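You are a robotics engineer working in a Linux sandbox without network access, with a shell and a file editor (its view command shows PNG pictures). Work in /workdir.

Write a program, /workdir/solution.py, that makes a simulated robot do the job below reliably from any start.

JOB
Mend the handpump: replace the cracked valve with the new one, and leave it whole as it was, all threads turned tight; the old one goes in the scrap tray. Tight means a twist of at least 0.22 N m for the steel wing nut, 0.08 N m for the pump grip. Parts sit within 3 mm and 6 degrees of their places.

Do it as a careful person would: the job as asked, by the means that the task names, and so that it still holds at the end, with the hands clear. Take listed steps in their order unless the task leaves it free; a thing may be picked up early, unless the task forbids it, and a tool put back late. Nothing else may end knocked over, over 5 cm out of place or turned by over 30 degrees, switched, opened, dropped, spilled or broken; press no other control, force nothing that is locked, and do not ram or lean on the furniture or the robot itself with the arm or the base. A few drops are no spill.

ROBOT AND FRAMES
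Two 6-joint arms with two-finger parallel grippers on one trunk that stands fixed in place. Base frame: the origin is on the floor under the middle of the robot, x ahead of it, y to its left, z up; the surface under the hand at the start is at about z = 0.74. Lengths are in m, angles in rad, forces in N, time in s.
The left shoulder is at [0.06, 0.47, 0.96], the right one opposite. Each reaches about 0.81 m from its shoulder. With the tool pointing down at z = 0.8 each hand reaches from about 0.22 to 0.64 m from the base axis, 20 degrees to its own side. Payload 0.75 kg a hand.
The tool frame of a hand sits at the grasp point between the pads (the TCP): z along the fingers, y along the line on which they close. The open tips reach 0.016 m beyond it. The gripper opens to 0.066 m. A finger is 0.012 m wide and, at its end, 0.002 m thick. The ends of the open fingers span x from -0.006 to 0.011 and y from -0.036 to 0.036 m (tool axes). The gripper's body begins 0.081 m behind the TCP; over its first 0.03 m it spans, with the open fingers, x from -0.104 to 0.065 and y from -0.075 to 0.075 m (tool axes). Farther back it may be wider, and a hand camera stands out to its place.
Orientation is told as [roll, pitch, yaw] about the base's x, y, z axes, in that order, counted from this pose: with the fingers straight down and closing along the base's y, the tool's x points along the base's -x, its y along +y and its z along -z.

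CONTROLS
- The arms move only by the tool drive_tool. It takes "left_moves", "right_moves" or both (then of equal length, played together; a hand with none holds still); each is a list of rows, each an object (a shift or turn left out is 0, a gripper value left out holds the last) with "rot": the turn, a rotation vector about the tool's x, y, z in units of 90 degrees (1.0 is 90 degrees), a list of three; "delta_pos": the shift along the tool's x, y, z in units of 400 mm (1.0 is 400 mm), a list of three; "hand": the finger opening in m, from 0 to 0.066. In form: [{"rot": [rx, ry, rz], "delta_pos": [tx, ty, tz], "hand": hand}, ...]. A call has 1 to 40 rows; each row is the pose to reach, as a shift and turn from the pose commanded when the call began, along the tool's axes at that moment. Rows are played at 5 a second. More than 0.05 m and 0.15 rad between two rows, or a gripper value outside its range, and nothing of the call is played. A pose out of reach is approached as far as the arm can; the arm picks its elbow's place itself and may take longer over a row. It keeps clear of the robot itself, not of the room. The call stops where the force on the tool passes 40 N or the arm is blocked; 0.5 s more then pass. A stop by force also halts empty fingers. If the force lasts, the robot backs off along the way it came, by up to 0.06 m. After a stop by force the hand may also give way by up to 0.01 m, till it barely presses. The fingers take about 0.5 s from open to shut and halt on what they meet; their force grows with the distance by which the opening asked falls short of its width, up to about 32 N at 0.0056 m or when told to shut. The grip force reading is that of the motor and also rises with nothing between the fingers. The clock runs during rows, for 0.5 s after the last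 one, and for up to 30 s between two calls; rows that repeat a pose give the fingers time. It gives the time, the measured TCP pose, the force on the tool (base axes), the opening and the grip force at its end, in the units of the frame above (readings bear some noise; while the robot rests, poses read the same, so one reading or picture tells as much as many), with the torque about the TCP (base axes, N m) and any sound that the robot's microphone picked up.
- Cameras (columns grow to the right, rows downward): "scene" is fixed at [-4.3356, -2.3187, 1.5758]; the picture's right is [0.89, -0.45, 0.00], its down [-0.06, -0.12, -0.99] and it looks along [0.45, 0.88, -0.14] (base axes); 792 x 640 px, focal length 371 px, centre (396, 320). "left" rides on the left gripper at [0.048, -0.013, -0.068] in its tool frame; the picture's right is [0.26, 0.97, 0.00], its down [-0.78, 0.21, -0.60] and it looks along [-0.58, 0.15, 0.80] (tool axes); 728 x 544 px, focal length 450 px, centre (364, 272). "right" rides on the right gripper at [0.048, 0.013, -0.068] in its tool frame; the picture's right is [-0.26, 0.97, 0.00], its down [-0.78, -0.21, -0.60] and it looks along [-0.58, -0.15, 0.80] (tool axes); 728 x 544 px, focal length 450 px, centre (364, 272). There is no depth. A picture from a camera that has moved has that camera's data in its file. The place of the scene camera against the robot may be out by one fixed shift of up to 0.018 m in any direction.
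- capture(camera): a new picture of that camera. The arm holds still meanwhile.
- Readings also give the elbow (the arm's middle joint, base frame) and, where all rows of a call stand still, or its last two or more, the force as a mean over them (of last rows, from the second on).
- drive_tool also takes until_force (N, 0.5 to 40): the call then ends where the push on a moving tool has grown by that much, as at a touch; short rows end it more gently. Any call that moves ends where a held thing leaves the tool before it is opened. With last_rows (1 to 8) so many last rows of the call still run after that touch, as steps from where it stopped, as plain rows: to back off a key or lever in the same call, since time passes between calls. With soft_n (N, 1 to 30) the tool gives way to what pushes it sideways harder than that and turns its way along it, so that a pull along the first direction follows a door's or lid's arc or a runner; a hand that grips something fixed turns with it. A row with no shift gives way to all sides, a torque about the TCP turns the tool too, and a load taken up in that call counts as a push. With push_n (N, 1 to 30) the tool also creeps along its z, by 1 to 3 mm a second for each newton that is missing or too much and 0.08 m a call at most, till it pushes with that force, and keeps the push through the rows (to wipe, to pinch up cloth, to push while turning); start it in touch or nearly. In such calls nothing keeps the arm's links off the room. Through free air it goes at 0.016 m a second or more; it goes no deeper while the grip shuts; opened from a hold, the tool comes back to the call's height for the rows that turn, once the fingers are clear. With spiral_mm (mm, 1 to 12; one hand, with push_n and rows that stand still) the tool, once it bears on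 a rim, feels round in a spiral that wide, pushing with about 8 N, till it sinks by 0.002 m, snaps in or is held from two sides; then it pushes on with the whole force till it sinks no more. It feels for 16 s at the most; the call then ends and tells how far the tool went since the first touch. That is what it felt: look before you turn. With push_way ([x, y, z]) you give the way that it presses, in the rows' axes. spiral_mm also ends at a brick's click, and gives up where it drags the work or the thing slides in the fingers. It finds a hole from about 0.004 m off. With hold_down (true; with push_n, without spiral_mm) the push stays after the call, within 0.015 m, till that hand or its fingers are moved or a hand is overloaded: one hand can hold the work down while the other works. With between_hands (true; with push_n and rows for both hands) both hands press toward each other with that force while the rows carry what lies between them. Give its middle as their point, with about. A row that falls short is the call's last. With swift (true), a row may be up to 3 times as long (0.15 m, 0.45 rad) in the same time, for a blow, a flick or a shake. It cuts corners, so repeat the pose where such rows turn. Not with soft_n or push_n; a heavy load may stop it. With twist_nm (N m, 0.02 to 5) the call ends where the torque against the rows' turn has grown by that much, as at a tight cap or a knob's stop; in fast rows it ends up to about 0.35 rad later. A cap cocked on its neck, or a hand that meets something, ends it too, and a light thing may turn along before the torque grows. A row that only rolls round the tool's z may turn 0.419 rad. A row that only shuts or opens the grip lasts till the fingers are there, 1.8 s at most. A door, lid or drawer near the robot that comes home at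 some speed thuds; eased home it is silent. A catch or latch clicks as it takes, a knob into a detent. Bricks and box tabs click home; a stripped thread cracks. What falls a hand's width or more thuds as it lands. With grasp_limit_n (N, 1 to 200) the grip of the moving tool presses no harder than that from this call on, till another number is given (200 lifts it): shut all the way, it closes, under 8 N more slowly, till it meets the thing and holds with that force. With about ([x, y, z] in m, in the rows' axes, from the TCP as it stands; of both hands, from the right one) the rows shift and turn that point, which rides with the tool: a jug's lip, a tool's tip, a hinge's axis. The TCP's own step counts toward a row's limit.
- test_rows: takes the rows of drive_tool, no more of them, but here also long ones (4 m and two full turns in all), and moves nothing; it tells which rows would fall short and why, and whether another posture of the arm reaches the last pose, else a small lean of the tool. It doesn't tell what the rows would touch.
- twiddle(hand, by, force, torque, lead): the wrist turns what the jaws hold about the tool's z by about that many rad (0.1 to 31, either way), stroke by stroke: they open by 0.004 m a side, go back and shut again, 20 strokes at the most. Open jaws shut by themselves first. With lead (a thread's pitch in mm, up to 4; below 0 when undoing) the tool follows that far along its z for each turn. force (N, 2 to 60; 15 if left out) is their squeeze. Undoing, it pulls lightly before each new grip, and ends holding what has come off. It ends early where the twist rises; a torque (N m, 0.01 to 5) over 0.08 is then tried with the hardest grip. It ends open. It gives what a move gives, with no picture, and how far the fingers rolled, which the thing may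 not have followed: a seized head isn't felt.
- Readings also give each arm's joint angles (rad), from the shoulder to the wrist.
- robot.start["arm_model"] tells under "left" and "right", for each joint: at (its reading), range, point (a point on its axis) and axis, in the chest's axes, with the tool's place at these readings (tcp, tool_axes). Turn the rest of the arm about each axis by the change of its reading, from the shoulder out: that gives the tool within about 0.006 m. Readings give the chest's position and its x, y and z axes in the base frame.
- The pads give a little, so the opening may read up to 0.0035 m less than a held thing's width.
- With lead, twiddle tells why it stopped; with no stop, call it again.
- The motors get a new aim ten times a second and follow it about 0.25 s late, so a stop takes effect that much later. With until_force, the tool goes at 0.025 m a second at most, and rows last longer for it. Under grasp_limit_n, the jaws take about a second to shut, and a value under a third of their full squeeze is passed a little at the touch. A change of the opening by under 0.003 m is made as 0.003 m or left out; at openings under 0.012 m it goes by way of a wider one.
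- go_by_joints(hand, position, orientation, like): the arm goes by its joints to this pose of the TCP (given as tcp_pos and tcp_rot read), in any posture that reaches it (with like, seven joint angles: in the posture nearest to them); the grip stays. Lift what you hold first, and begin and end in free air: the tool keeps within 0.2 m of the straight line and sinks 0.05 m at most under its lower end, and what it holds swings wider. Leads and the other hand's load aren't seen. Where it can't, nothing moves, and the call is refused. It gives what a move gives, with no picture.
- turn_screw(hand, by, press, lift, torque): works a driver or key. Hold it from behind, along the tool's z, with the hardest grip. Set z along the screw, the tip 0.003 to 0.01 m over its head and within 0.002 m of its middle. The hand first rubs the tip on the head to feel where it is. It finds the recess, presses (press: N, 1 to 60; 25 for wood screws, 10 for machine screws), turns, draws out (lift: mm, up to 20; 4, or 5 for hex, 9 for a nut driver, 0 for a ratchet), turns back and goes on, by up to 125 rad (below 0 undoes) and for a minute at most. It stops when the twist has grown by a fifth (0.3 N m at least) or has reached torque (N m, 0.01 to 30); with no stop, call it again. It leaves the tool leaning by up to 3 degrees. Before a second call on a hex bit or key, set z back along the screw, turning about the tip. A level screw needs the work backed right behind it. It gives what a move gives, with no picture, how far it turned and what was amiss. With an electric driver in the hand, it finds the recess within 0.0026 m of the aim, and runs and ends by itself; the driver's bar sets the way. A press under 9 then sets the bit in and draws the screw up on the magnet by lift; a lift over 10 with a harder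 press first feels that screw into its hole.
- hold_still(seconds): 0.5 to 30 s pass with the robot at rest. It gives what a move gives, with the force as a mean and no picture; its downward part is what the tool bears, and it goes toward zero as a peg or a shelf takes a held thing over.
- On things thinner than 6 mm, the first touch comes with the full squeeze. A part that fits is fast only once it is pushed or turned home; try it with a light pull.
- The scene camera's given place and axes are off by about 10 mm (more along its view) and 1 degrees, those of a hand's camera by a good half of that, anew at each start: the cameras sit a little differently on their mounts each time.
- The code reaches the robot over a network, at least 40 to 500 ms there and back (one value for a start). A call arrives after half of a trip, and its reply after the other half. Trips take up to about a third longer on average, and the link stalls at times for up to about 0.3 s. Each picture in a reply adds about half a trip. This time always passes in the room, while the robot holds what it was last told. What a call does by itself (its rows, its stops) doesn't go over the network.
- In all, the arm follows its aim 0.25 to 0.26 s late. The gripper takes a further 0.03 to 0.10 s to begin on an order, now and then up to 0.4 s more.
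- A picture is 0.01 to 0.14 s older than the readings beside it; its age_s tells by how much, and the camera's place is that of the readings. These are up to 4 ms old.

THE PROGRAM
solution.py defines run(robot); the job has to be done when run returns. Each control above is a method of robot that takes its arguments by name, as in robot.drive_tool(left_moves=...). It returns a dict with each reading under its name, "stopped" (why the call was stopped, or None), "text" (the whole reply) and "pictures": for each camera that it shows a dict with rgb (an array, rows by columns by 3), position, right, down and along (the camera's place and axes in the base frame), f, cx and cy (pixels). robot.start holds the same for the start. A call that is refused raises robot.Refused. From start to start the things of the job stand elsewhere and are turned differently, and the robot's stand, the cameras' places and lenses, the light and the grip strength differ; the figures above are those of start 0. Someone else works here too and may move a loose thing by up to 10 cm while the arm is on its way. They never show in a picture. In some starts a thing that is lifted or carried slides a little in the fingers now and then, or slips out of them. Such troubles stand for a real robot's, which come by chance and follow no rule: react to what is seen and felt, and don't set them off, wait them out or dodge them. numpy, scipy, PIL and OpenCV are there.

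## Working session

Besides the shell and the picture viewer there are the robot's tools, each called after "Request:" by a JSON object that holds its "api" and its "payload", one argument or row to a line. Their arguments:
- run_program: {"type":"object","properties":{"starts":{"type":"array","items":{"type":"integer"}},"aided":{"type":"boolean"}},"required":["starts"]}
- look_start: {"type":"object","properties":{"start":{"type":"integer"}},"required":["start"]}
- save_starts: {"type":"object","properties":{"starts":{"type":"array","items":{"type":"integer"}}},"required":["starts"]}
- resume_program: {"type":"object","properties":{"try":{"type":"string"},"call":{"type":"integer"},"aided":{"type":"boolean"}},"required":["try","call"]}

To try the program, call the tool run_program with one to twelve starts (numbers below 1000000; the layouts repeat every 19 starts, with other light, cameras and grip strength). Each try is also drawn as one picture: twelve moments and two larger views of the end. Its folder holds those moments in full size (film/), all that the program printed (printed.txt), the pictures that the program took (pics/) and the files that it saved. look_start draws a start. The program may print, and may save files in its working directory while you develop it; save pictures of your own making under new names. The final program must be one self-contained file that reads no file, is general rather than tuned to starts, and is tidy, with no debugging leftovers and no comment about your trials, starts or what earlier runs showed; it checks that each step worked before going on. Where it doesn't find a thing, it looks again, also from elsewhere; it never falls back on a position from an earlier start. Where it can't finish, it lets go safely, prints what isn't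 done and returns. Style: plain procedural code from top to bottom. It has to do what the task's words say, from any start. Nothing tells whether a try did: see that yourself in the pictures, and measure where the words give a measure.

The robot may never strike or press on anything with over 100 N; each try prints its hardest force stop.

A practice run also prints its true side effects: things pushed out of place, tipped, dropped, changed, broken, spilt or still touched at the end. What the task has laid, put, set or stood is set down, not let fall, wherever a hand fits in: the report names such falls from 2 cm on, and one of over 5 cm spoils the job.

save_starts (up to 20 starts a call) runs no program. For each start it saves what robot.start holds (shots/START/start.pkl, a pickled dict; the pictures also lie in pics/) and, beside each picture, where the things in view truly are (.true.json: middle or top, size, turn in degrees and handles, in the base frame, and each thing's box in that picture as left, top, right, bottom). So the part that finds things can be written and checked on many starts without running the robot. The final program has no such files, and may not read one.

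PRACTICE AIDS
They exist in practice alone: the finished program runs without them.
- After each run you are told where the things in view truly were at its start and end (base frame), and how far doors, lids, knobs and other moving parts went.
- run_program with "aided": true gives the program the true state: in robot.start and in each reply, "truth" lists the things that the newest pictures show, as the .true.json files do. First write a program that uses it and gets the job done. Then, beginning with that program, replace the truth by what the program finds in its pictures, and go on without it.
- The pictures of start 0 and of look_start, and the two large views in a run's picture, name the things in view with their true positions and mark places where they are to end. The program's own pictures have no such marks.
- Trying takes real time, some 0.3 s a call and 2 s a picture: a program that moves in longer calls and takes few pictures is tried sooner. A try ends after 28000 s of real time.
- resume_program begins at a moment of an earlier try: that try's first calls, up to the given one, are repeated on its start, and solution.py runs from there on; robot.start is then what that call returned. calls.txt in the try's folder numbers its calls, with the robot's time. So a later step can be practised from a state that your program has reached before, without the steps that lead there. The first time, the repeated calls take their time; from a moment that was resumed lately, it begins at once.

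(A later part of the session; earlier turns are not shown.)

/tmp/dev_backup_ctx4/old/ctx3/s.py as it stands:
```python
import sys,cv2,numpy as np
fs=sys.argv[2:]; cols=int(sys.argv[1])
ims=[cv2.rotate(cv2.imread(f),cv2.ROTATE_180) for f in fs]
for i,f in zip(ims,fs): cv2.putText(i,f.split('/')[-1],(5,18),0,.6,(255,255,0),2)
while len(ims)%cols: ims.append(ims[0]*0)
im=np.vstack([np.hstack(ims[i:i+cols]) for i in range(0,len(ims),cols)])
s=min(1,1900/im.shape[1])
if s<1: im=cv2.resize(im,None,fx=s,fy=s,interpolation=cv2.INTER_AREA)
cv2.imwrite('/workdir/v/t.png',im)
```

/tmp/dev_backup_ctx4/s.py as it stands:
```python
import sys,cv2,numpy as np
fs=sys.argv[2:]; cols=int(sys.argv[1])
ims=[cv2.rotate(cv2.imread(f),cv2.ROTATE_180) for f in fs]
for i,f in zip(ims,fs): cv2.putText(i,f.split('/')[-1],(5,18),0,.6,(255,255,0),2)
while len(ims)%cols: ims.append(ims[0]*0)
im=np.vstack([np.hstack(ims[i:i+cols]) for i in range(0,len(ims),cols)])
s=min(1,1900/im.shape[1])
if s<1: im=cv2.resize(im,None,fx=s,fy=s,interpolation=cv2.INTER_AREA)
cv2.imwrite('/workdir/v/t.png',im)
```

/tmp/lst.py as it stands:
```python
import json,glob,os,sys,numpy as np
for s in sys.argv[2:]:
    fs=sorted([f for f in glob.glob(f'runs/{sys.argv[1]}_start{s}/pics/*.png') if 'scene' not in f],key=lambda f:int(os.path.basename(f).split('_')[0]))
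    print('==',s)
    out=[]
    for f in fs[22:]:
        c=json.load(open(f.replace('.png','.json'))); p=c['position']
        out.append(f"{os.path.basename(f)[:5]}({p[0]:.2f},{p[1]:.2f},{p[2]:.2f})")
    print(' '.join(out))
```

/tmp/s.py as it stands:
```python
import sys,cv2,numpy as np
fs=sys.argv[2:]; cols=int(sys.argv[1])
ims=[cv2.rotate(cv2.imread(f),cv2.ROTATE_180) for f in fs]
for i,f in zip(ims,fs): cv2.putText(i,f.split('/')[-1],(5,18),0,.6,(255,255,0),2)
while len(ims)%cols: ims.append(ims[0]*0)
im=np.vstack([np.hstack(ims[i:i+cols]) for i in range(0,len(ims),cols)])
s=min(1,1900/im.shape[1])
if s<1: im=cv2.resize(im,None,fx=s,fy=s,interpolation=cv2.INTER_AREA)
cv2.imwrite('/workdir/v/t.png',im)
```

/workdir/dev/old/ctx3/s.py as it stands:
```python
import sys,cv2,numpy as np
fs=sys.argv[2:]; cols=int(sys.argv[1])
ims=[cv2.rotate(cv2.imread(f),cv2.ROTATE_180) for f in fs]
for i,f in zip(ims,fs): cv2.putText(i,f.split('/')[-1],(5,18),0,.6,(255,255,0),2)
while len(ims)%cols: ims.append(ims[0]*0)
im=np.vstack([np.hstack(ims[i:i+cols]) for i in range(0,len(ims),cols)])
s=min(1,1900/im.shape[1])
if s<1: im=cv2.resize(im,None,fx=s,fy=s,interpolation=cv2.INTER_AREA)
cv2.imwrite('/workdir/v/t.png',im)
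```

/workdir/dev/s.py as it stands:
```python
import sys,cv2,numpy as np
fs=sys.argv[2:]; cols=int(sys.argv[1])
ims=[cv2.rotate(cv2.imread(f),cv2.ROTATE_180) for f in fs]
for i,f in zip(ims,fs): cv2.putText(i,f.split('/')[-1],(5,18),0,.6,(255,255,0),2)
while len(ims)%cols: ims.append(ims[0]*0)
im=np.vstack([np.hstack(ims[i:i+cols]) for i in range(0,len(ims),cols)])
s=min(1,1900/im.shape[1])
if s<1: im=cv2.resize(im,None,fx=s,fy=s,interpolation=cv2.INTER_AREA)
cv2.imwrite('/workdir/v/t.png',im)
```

```bash
cd /workdir; python /tmp/key.py 057 "{494:(0.1,0.63,-0.2),495:(0.1,0.507,-0.151),499:(0.2,0.435,-0.056),509:(0.1,0.63,-0.2),510:(0.1,0.544,-0.11),511:(0.1,0.545,-0.089),512:(0.15,0.63,-0.15),498:(0.3,0.534,0.034),502:(0.15,0.56,-0.052),505:(0.1,0.63,-0.2),507:(0.1,0.63,-0.2),501:(0.1,0.63,-0.2)}"; python /tmp/lst.py 057 495 510 501 499 498
```

```text
== 495
059_r(0.27,-0.06,0.99) 063_l(0.44,0.18,1.02) 084_l(0.50,0.11,1.02) 089_l(0.45,0.15,1.04) 096_l(0.27,0.21,0.87) 101_l(0.27,0.20,0.87) 104_l(0.42,0.03,1.00) 122_l(0.47,-0.01,1.02) 128_l(0.41,0.01,1.00) 135_l(0.30,0.32,0.83) 140_l(0.30,0.32,0.83) 142_l(0.37,0.16,1.06) 149_l(0.46,0.18,0.83) 151_l(0.46,0.18,0.97) 155_l(0.46,0.41,0.96) 157_l(0.46,0.41,0.79) 165_l(0.35,0.34,1.02) 167_l(0.45,0.13,0.93) 173_l(0.27,0.12,0.88) 179_l(0.27,0.12,0.88) 181_l(0.46,0.13,0.91) 188_l(0.28,0.04,0.88) 193_l(0.28,0.04,0.88) 196_r(0.31,0.05,0.88) 203_r(0.46,-0.17,0.91) 208_r(0.46,-0.16,0.89) 212_l(0.33,0.16,0.88) 218_l(0.45,0.13,0.89) 229_l(0.45,0.13,0.91) 231_l(0.27,0.12,0.89) 237_l(0.46,0.13,0.90) 243_l(0.45,0.13,0.93) 245_l(0.35,0.34,1.02) 251_l(0.46,0.42,0.80) 254_l(0.46,0.42,0.97) 257_l(0.46,0.19,0.96) 260_r(0.28,0.06,1.01) 262_r(0.44,-0.11,1.01) 278_l(0.36,0.16,1.06) 281_l(0.27,0.21,0.87) 287_l(0.45,0.17,1.01) 294_l(0.44,0.17,0.99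) 298_l(0.44,0.17,1.04) 300_l(0.44,0.17,1.03) 314_l(0.45,0.18,1.02) 319_l(0.53,0.19,1.02) 321_l(0.30,0.32,0.83) 323_l(0.22,0.28,0.99) 325_l(0.35,0.27,0.83) 332_l(0.40,0.03,0.98) 339_l(0.41,0.03,0.96) 342_l(0.41,0.03,1.00) 344_l(0.41,0.03,1.01) 359_l(0.41,0.04,1.00) 363_l(0.48,0.08,1.02) 365_l(0.44,0.18,1.02) 370_l(0.47,0.21,1.02) 402_l(0.48,0.11,1.02) 407_l(0.41,0.03,1.00) 411_l(0.42,0.07,1.00) 425_l(0.47,0.09,1.02) 427_l(0.45,0.18,1.02) 431_l(0.44,0.18,1.02) 477_l(0.53,0.19,1.02) 510_l(0.45,0.19,1.02) 512_l(0.41,0.03,0.99) 522_l(0.45,-0.01,1.01) 524_l(0.36,0.16,1.06)
== 510
059_r(0.27,-0.06,1.01) 063_l(0.44,0.18,1.02) 084_l(0.50,0.12,1.03) 089_l(0.45,0.15,1.05) 096_l(0.29,0.20,0.88) 101_l(0.29,0.20,0.88) 104_l(0.42,0.03,1.00) 117_l(0.48,0.00,1.02) 127_l(0.46,-0.00,1.02) 133_l(0.41,0.01,1.00) 140_l(0.30,0.20,0.84) 145_l(0.30,0.20,0.84) 147_l(0.36,0.17,1.06) 154_l(0.47,0.19,0.84) 156_l(0.47,0.19,0.97) 160_l(0.46,0.42,0.97) 162_l(0.47,0.42,0.79) 170_l(0.35,0.34,1.02) 172_l(0.45,0.13,0.93) 178_l(0.28,0.27,0.88) 184_l(0.29,0.27,0.89) 186_l(0.45,0.13,0.92) 193_l(0.28,0.03,0.89) 198_l(0.28,0.03,0.88) 201_r(0.28,-0.04,0.87) 208_r(0.49,-0.14,0.91) 213_r(0.50,-0.14,0.88) 217_l(0.35,-0.04,0.86) 223_l(0.41,0.10,0.86) 231_l(0.41,0.10,0.88) 235_l(0.28,0.27,0.89) 241_l(0.45,0.13,0.90) 251_l(0.45,0.13,0.93) 253_l(0.35,0.34,1.02) 260_l(0.47,0.42,0.80) 262_l(0.47,0.42,0.97) 265_l(0.47,0.19,0.97) 268_r(0.26,0.05,1.02) 271_r(0.43,-0.13,1.02) 283_l(0.36,0.17,1.06) 286_l(0.29,0.20,0.87) 292_l(0.45,0.17,1.02) 299_l(0.44,0.17,1.00) 302_l(0.44,0.17,1.04) 304_l(0.44,0.17,1.03) 319_l(0.45,0.19,1.02) 324_l(0.53,0.20,1.02) 326_l(0.31,0.20,0.84) 328_l(0.21,0.17,0.99) 330_l(0.28,0.18,0.84) 337_l(0.41,0.03,0.98) 343_l(0.41,0.03,0.96) 346_l(0.41,0.03,1.00) 348_l(0.42,0.01,1.00) 362_l(0.49,0.06,1.03) 366_l(0.45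,0.08,1.01) 368_l(0.45,0.18,1.02) 372_l(0.47,0.21,1.02) 401_l(0.47,0.12,1.02) 406_l(0.41,0.01,0.99) 410_l(0.41,0.05,1.00) 419_l(0.45,0.08,1.01) 429_l(0.46,-0.01,1.01) 432_l(0.44,0.18,1.02) 436_l(0.45,0.18,1.02) 475_l(0.53,0.19,1.02) 509_l(0.45,0.19,1.02) 512_l(0.41,0.01,0.99) 521_l(0.46,-0.02,1.01) 523_l(0.36,0.16,1.06)
== 501
059_r(0.28,-0.07,1.00) 063_l(0.45,0.18,1.02) 084_l(0.50,0.11,1.02) 089_l(0.45,0.15,1.05) 096_l(0.30,0.20,0.88) 102_l(0.29,0.21,0.87) 104_l(0.42,0.04,0.99) 123_l(0.47,-0.01,1.02) 129_l(0.41,0.02,1.00) 131_l(0.42,0.03,1.01) 140_l(0.31,0.14,0.98) 143_l(0.30,0.06,0.85) 145_l(0.30,0.03,0.85) 147_l(0.32,0.10,1.00) 150_l(0.31,0.01,0.86) 152_l(0.36,0.17,1.10) 155_l(0.54,0.32,0.92) 157_l(0.59,0.24,0.92) 159_l(0.56,0.29,0.92) 161_l(0.56,0.21,0.89) 164_l(0.29,-0.01,1.00) 166_l(0.25,0.19,0.91) 173_l(0.35,0.18,0.87) 179_l(0.21,0.18,1.00) 182_l(0.35,0.16,0.95) 184_l(0.34,0.03,0.95) 186_l(0.30,0.12,0.86) 189_l(0.30,0.05,0.85) 191_l(0.36,0.17,1.10) 194_l(0.29,0.20,0.87) 200_l(0.34,0.10,0.83) 207_l(0.21,0.18,1.00) 209_l(0.23,0.15,0.92) 216_l(0.23,0.06,0.84) 222_l(0.21,0.18,1.00) 225_l(0.37,0.18,1.06) 231_l(0.47,0.18,0.84) 233_l(0.47,0.18,0.97) 237_l(0.47,0.41,0.97) 239_l(0.47,0.41,0.79) 246_l(0.35,0.35,1.03) 248_l(0.45,0.13,0.93) 255_l(0.29,0.27,0.88) 260_l(0.29,0.27,0.88) 262_l(0.46,0.13,0.92) 268_l(0.30,0.03,0.88) 274_l(0.30,0.03,0.88) 277_r(0.28,-0.05,0.86) 283_r(0.57,-0.22,0.89) 288_r(0.56,-0.22,0.86) 292_l(0.35,-0.03,0.85) 298_l(0.42,0.10,0.86) 305_l(0.42,0.10,0.88) 308_l(0.29,0.27,0.89) 315_l(0.46,0.13,0.91) 324_l(0.46,0.13,0.93) 326_l(0.35,0.35,1.03) 333_l(0.47,0.41,0.80) 335_l(0.47,0.42,0.97) 338_l(0.47,0.18,0.97) 341_r(0.26,0.05,1.01) 343_r(0.43,-0.12,1.01) 359_l(0.37,0.17,1.06) 370_l(0.37,0.17,1.06) 377_l(0.30,0.21,0.87) 383_l(0.45,0.18,1.02) 391_l(0.45,0.17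,1.00) 394_l(0.45,0.18,1.05) 396_l(0.45,0.18,1.03) 410_l(0.45,0.19,1.02) 414_l(0.53,0.20,1.02) 416_l(0.23,0.14,0.85) 418_l(0.21,0.17,1.00) 421_l(0.32,0.15,0.85) 427_l(0.46,0.11,1.00) 434_l(0.46,0.11,0.98) 437_l(0.46,0.11,1.02) 439_l(0.41,0.03,1.00) 452_l(0.44,0.09,1.01) 457_l(0.41,0.04,0.99) 459_l(0.45,0.18,1.02) 463_l(0.47,0.21,1.02) 495_l(0.48,0.12,1.02) 500_l(0.42,0.03,0.99) 504_l(0.48,0.09,1.02) 517_l(0.41,0.05,1.00) 519_l(0.45,0.18,1.02) 524_l(0.45,0.18,1.02) 579_l(0.54,0.19,1.01) 612_l(0.45,0.19,1.02) 614_l(0.41,0.03,1.00) 620_l(0.41,0.05,1.00) 623_l(0.37,0.17,1.07)
== 499
058_r(0.46,-0.17,1.00) 060_r(0.38,-0.01,0.91) 064_l(0.44,0.28,1.02) 085_l(0.50,0.21,1.02) 090_l(0.45,0.25,1.04) 097_l(0.30,0.30,0.87) 102_l(0.29,0.30,0.87) 105_l(0.45,0.16,1.02) 123_l(0.50,0.09,1.02) 129_l(0.45,0.13,1.04) 136_l(0.28,0.23,0.87) 141_l(0.27,0.23,0.87) 143_l(0.36,0.25,1.06) 150_l(0.47,0.28,0.83) 152_l(0.47,0.28,0.96) 156_l(0.47,0.51,0.96) 158_l(0.47,0.51,0.78) 166_l(0.35,0.42,1.03) 168_l(0.45,0.23,0.93) 174_l(0.28,0.36,0.88) 180_l(0.28,0.36,0.88) 182_l(0.46,0.23,0.92) 189_l(0.28,0.04,0.88) 194_l(0.28,0.04,0.87) 197_r(0.31,0.05,0.88) 204_r(0.39,-0.08,0.91) 209_r(0.40,-0.08,0.88) 213_l(0.54,0.20,0.86) 219_l(0.24,0.15,0.86) 224_l(0.24,0.15,0.86) 227_l(0.22,0.19,1.00) 229_l(0.27,0.16,0.88) 235_l(0.45,0.23,0.89) 246_l(0.46,0.23,0.91) 248_l(0.28,0.36,0.89) 254_l(0.46,0.23,0.90) 264_l(0.46,0.23,0.93) 267_l(0.35,0.42,1.03) 274_l(0.47,0.51,0.80) 276_l(0.47,0.51,0.96) 279_l(0.47,0.28,0.96) 283_r(0.28,0.07,0.97) 285_r(0.44,-0.05,0.97) 301_l(0.36,0.25,1.06) 303_l(0.30,0.30,0.87) 309_l(0.45,0.27,1.01) 317_l(0.45,0.27,1.00) 320_l(0.45,0.28,1.04) 322_l(0.44,0.27,1.02) 337_l(0.45,0.29,1.02) 341_l(0.52,0.30,1.02) 343_l(0.28,0.23,0.88) 349_l(0.45,0.16,1.02) 357_l(0.45,0.16,1.00) 360_l(0.45,0.17,1.04)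 362_l(0.45,0.17,1.02) 376_l(0.45,0.17,1.02) 381_l(0.53,0.17,1.02) 383_l(0.44,0.27,1.02) 387_l(0.46,0.30,1.02) 417_l(0.47,0.22,1.02) 422_l(0.45,0.16,1.02) 426_l(0.47,0.18,1.02) 432_l(0.46,0.11,1.01) 434_l(0.44,0.27,1.02) 439_l(0.45,0.28,1.02) 456_l(0.53,0.29,1.02) 495_l(0.45,0.29,1.02) 497_l(0.45,0.16,1.02) 503_l(0.46,0.10,1.01) 506_l(0.36,0.25,1.07)
== 498
061_r(0.27,-0.07,1.00) 063_r(0.27,-0.07,1.00) 067_l(0.44,0.37,1.02) 087_l(0.50,0.32,1.03) 092_l(0.44,0.35,1.05) 099_l(0.28,0.37,0.87) 105_l(0.28,0.37,0.87) 107_l(0.44,0.26,1.02) 126_l(0.50,0.20,1.03) 130_l(0.45,0.23,1.05) 137_l(0.28,0.33,0.87) 143_l(0.28,0.33,0.87) 145_l(0.35,0.32,1.06) 152_l(0.48,0.40,0.84) 154_l(0.47,0.40,0.97) 158_l(0.43,0.62,0.97) 160_l(0.43,0.63,0.79) 168_l(0.32,0.47,1.02) 170_l(0.45,0.33,0.93) 176_l(0.28,0.44,0.88) 182_l(0.28,0.44,0.89) 184_l(0.42,0.29,0.90) 191_l(0.48,0.08,0.89) 196_l(0.47,0.08,0.87) 198_l(0.26,0.09,0.88) 200_l(0.21,0.12,0.99) 203_l(0.29,0.12,0.87) 209_l(0.45,0.34,0.89) 218_l(0.45,0.34,0.89) 227_l(0.45,0.34,0.91) 230_l(0.28,0.44,0.89) 236_l(0.45,0.33,0.90) 246_l(0.45,0.33,0.92) 248_l(0.32,0.47,1.02) 255_l(0.43,0.63,0.80) 257_l(0.43,0.63,0.97) 260_l(0.47,0.40,0.97) 264_r(0.33,0.08,0.92) 266_r(0.40,0.04,0.92) 275_r(0.40,0.04,0.92) 277_r(0.33,0.08,0.92) 287_r(0.32,0.09,0.92) 289_r(0.40,0.04,0.92) 298_r(0.40,0.04,0.92) 301_r(0.32,0.08,0.92) 310_r(0.32,0.08,0.92) 312_r(0.40,0.04,0.92) 324_l(0.35,0.32,1.06) 326_l(0.28,0.37,0.87) 332_l(0.44,0.36,1.02) 339_l(0.44,0.36,1.00) 342_l(0.44,0.36,1.04) 344_l(0.44,0.36,1.02) 359_l(0.44,0.37,1.02) 363_l(0.51,0.41,1.01) 365_l(0.28,0.33,0.87) 371_l(0.44,0.26,1.01) 379_l(0.44,0.26,1.00) 382_l(0.44,0.26,1.04) 384_l(0.44,0.26,1.03) 398_l(0.45,0.27,1.02) 403_l(0.52,0.28,1.02) 405_l(0.44,0.36,1.02) 409_l(0.45,0.39,1.01) 440_l(0.49,0.32,1.02) 444_l(0.44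,0.26,1.02) 449_l(0.46,0.28,1.02) 455_l(0.46,0.20,1.02) 457_l(0.44,0.37,1.02) 461_l(0.44,0.36,1.02) 494_l(0.52,0.41,1.01) 529_l(0.44,0.37,1.02) 531_l(0.44,0.26,1.02) 537_l(0.46,0.20,1.02) 540_l(0.35,0.31,1.06)
```

View /workdir/v/key.png

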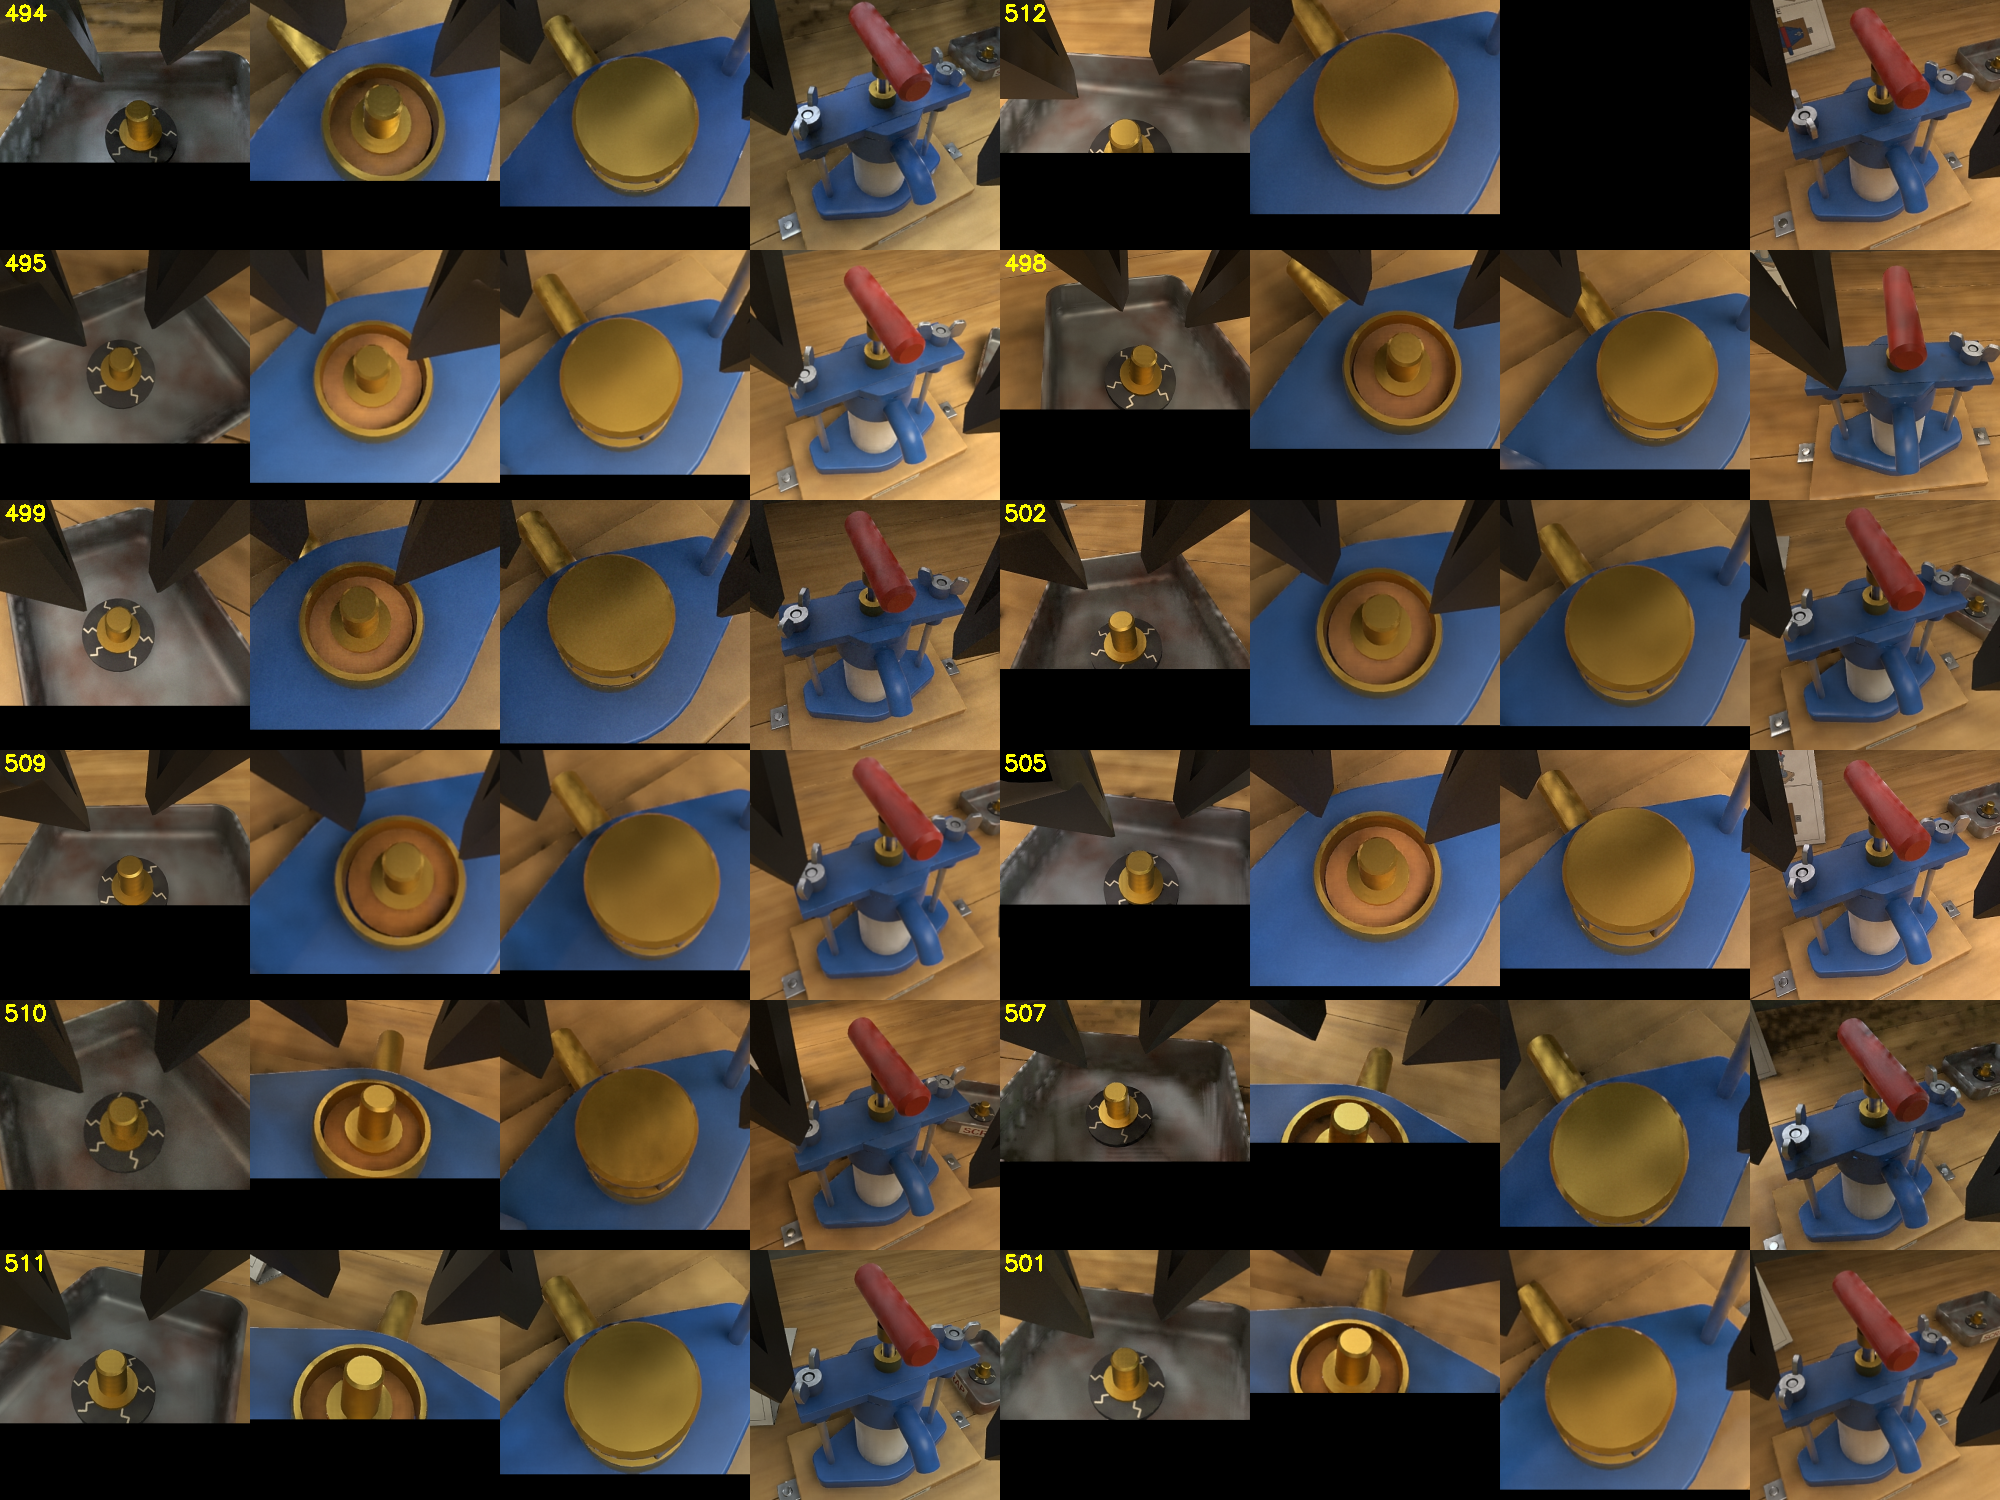

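```bash
cd /workdir; python /tmp/lst.py 057 512 | tr ' ' '\n' | sed -n '22,60p' | tr '\n' ' '; cd runs; python /workdir/dev/s.py 4 057_start501/pics/{129,131,140,143,166,173,194,222}_left.png 057_start495/pics/{321,323}_left.png 057_start510/pics/{326,328}_left.png 057_start498/pics/{198,200}_left.png 057_start501/pics/{416,418}_left.png; python -c "
import cv2; im=cv2.imread('/workdir/v/t.png'); print(im.shape)"
```

```text
178_l(0.26,0.31,0.88) 180_l(0.45,0.17,0.91) 187_l(0.28,0.03,0.88) 192_l(0.28,0.03,0.88) 195_r(0.28,-0.06,0.86) 202_r(0.56,-0.18,0.89) 207_r(0.56,-0.18,0.86) 211_l(0.40,0.01,0.88) 217_l(0.45,0.19,0.88) 226_l(0.44,0.19,0.88) 234_l(0.44,0.19,0.88) 243_l(0.44,0.19,0.88) 254_l(0.44,0.19,0.90) 257_l(0.26,0.31,0.89) 263_l(0.45,0.18,0.90) 273_l(0.45,0.17,0.92) 275_l(0.34,0.38,1.03) 282_l(0.46,0.47,0.80) 284_l(0.46,0.47,0.96) 287_l(0.46,0.24,0.96) 290_r(0.27,0.03,1.02) 292_r(0.44,-0.09,1.01) 302_r(0.43,-0.09,1.01) 304_r(0.28,0.03,1.01) 314_r(0.28,0.03,1.02) 316_r(0.43,-0.09,1.01) 328_l(0.36,0.21,1.06) 331_l(0.29,0.25,0.87) 333_l(0.36,0.26,0.83) 339_l(0.40,0.21,0.97) 345_l(0.40,0.21,0.95) 348_l(0.40,0.21,0.96) 352_l(0.40,0.21,0.95) 354_l(0.40,0.21,0.96) 361_l(0.40,0.21,0.95) 363_l(0.40,0.21,0.96) 371_l(0.40,0.21,0.95) 374_l(0.40,0.21,0.99) 376_l(0.44,0.22,1.02) (1420, 1900, 3)
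```

View /workdir/v/t.png

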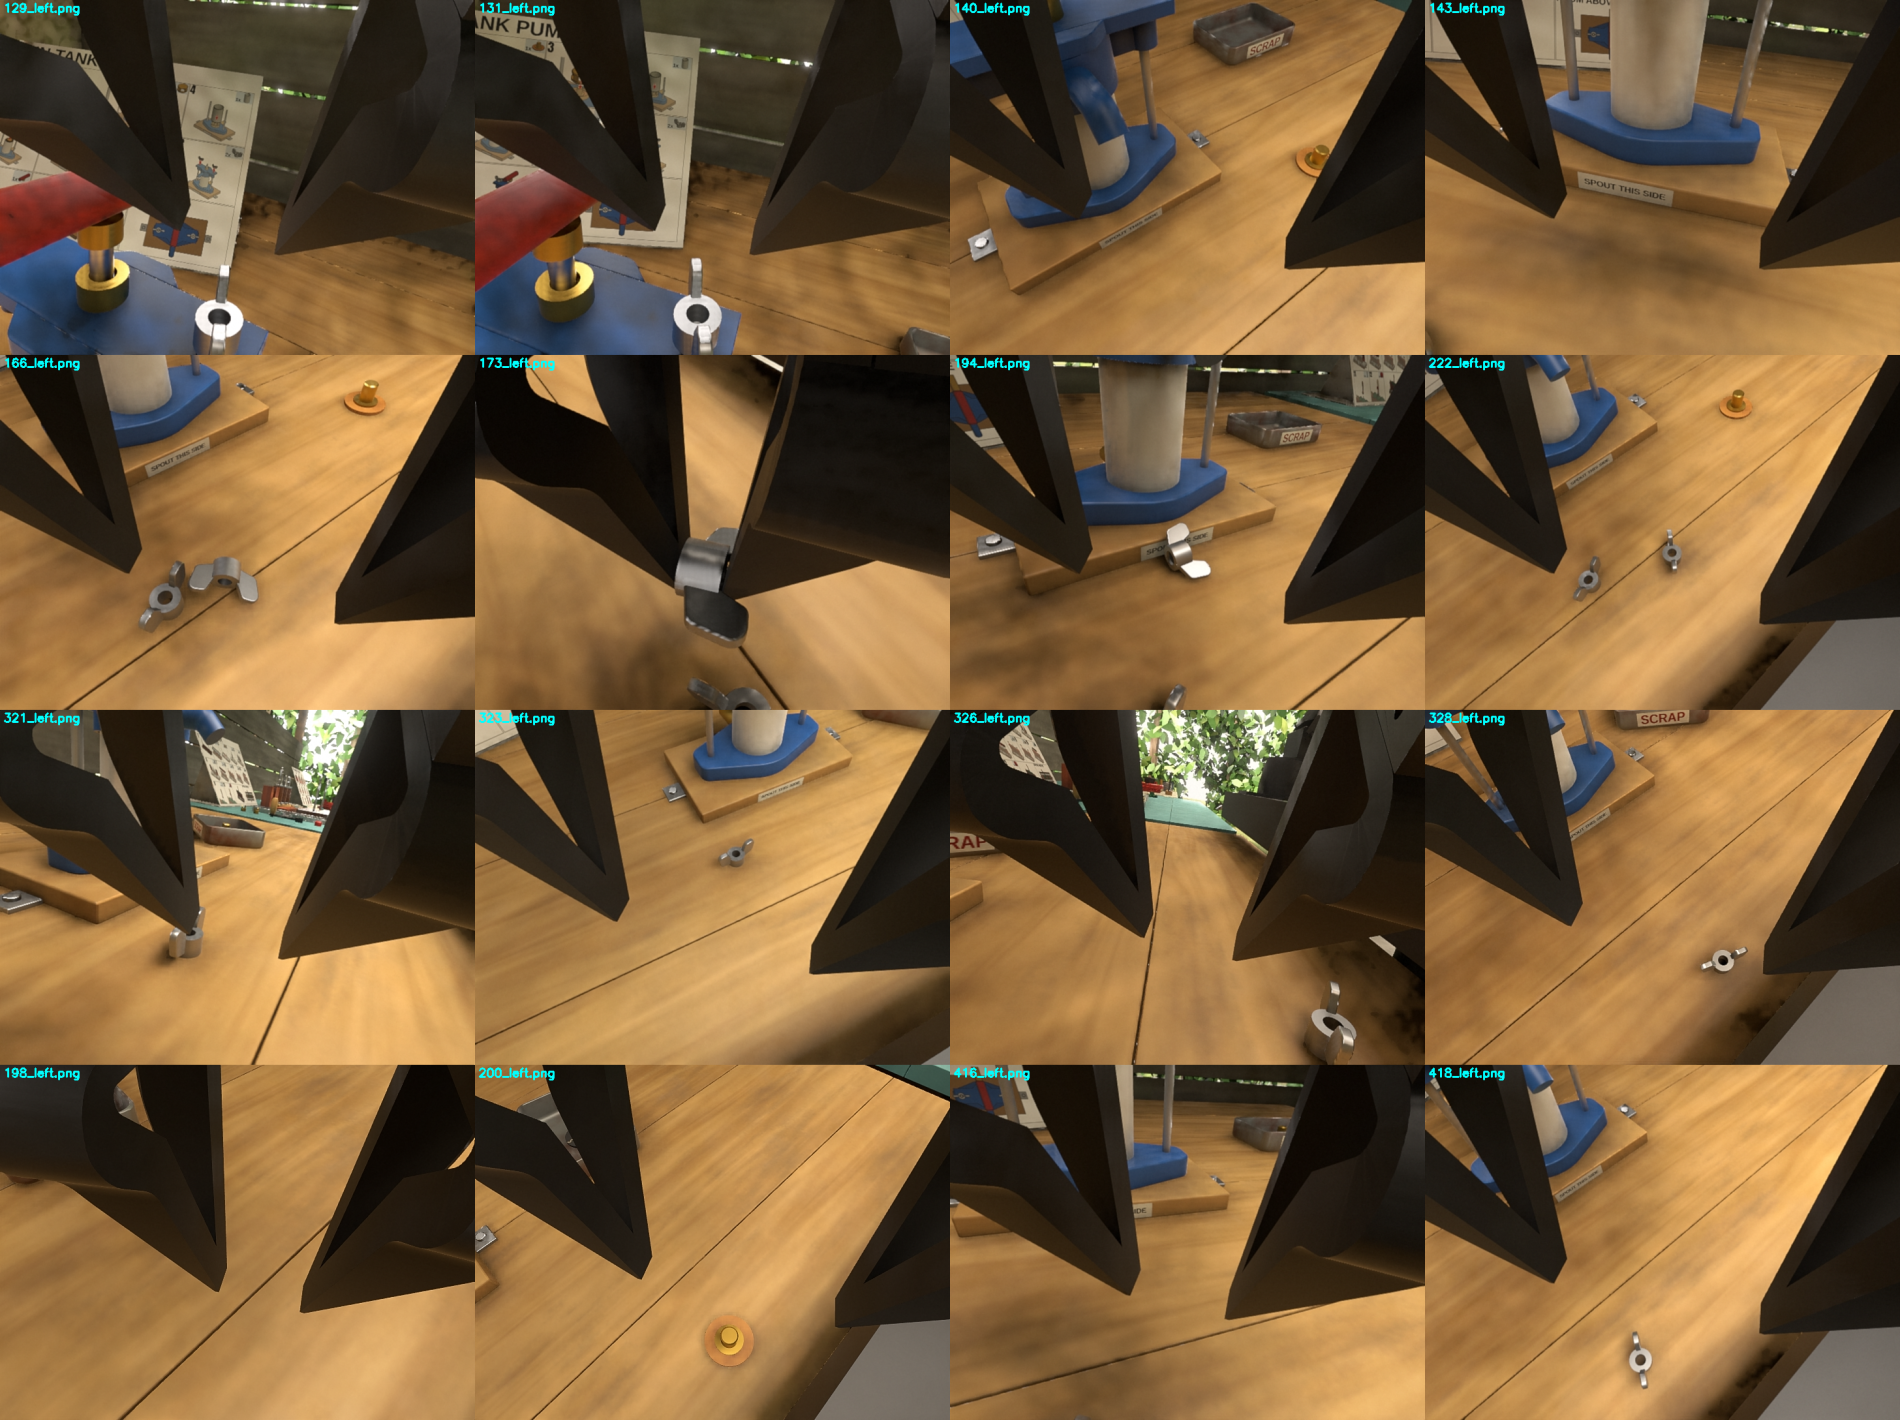

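```bash
cd /workdir; cmp solution.py dev/old/final_c.py && echo same; wc -l solution.py; python -m py_compile solution.py && echo compiles; grep -nE "open\(|pickle|truth|imwrite|\.save\(|np\.load" solution.py | head; cd runs; python /workdir/dev/s.py 2 057_start512/pics/254_left.png 057_start512/pics/273_left.png; tail -n 15 057_start512/printed.txt
```

```text
same
2350 solution.py
compiles
The pump is mended.
```

View /workdir/v/t.png

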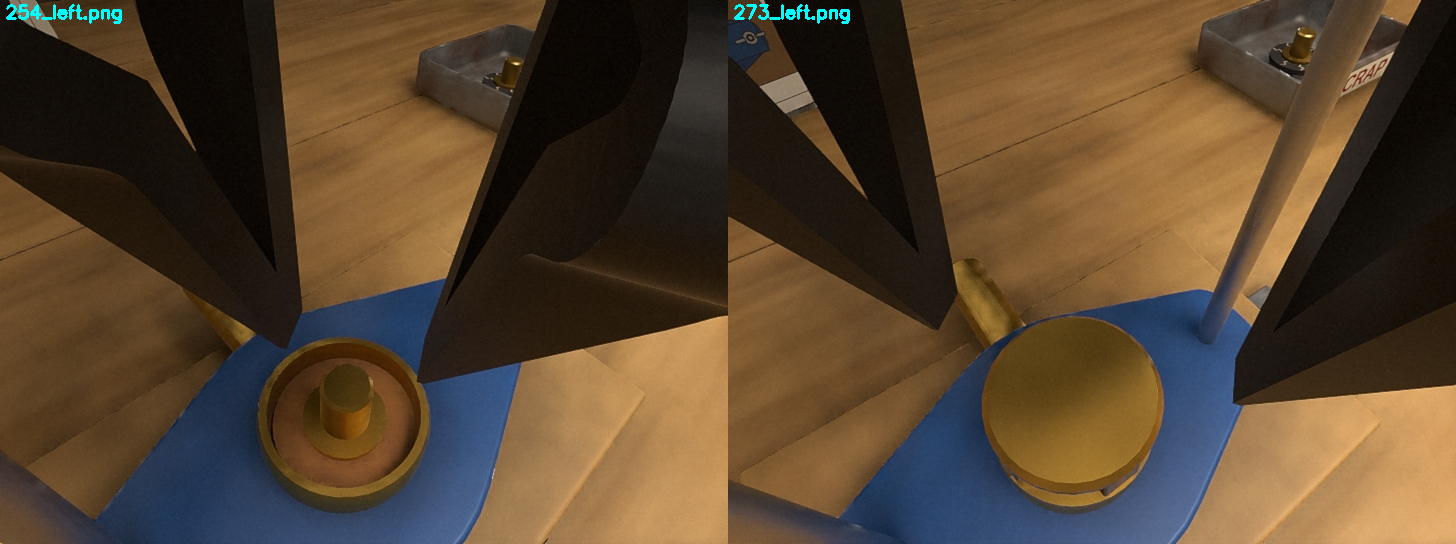

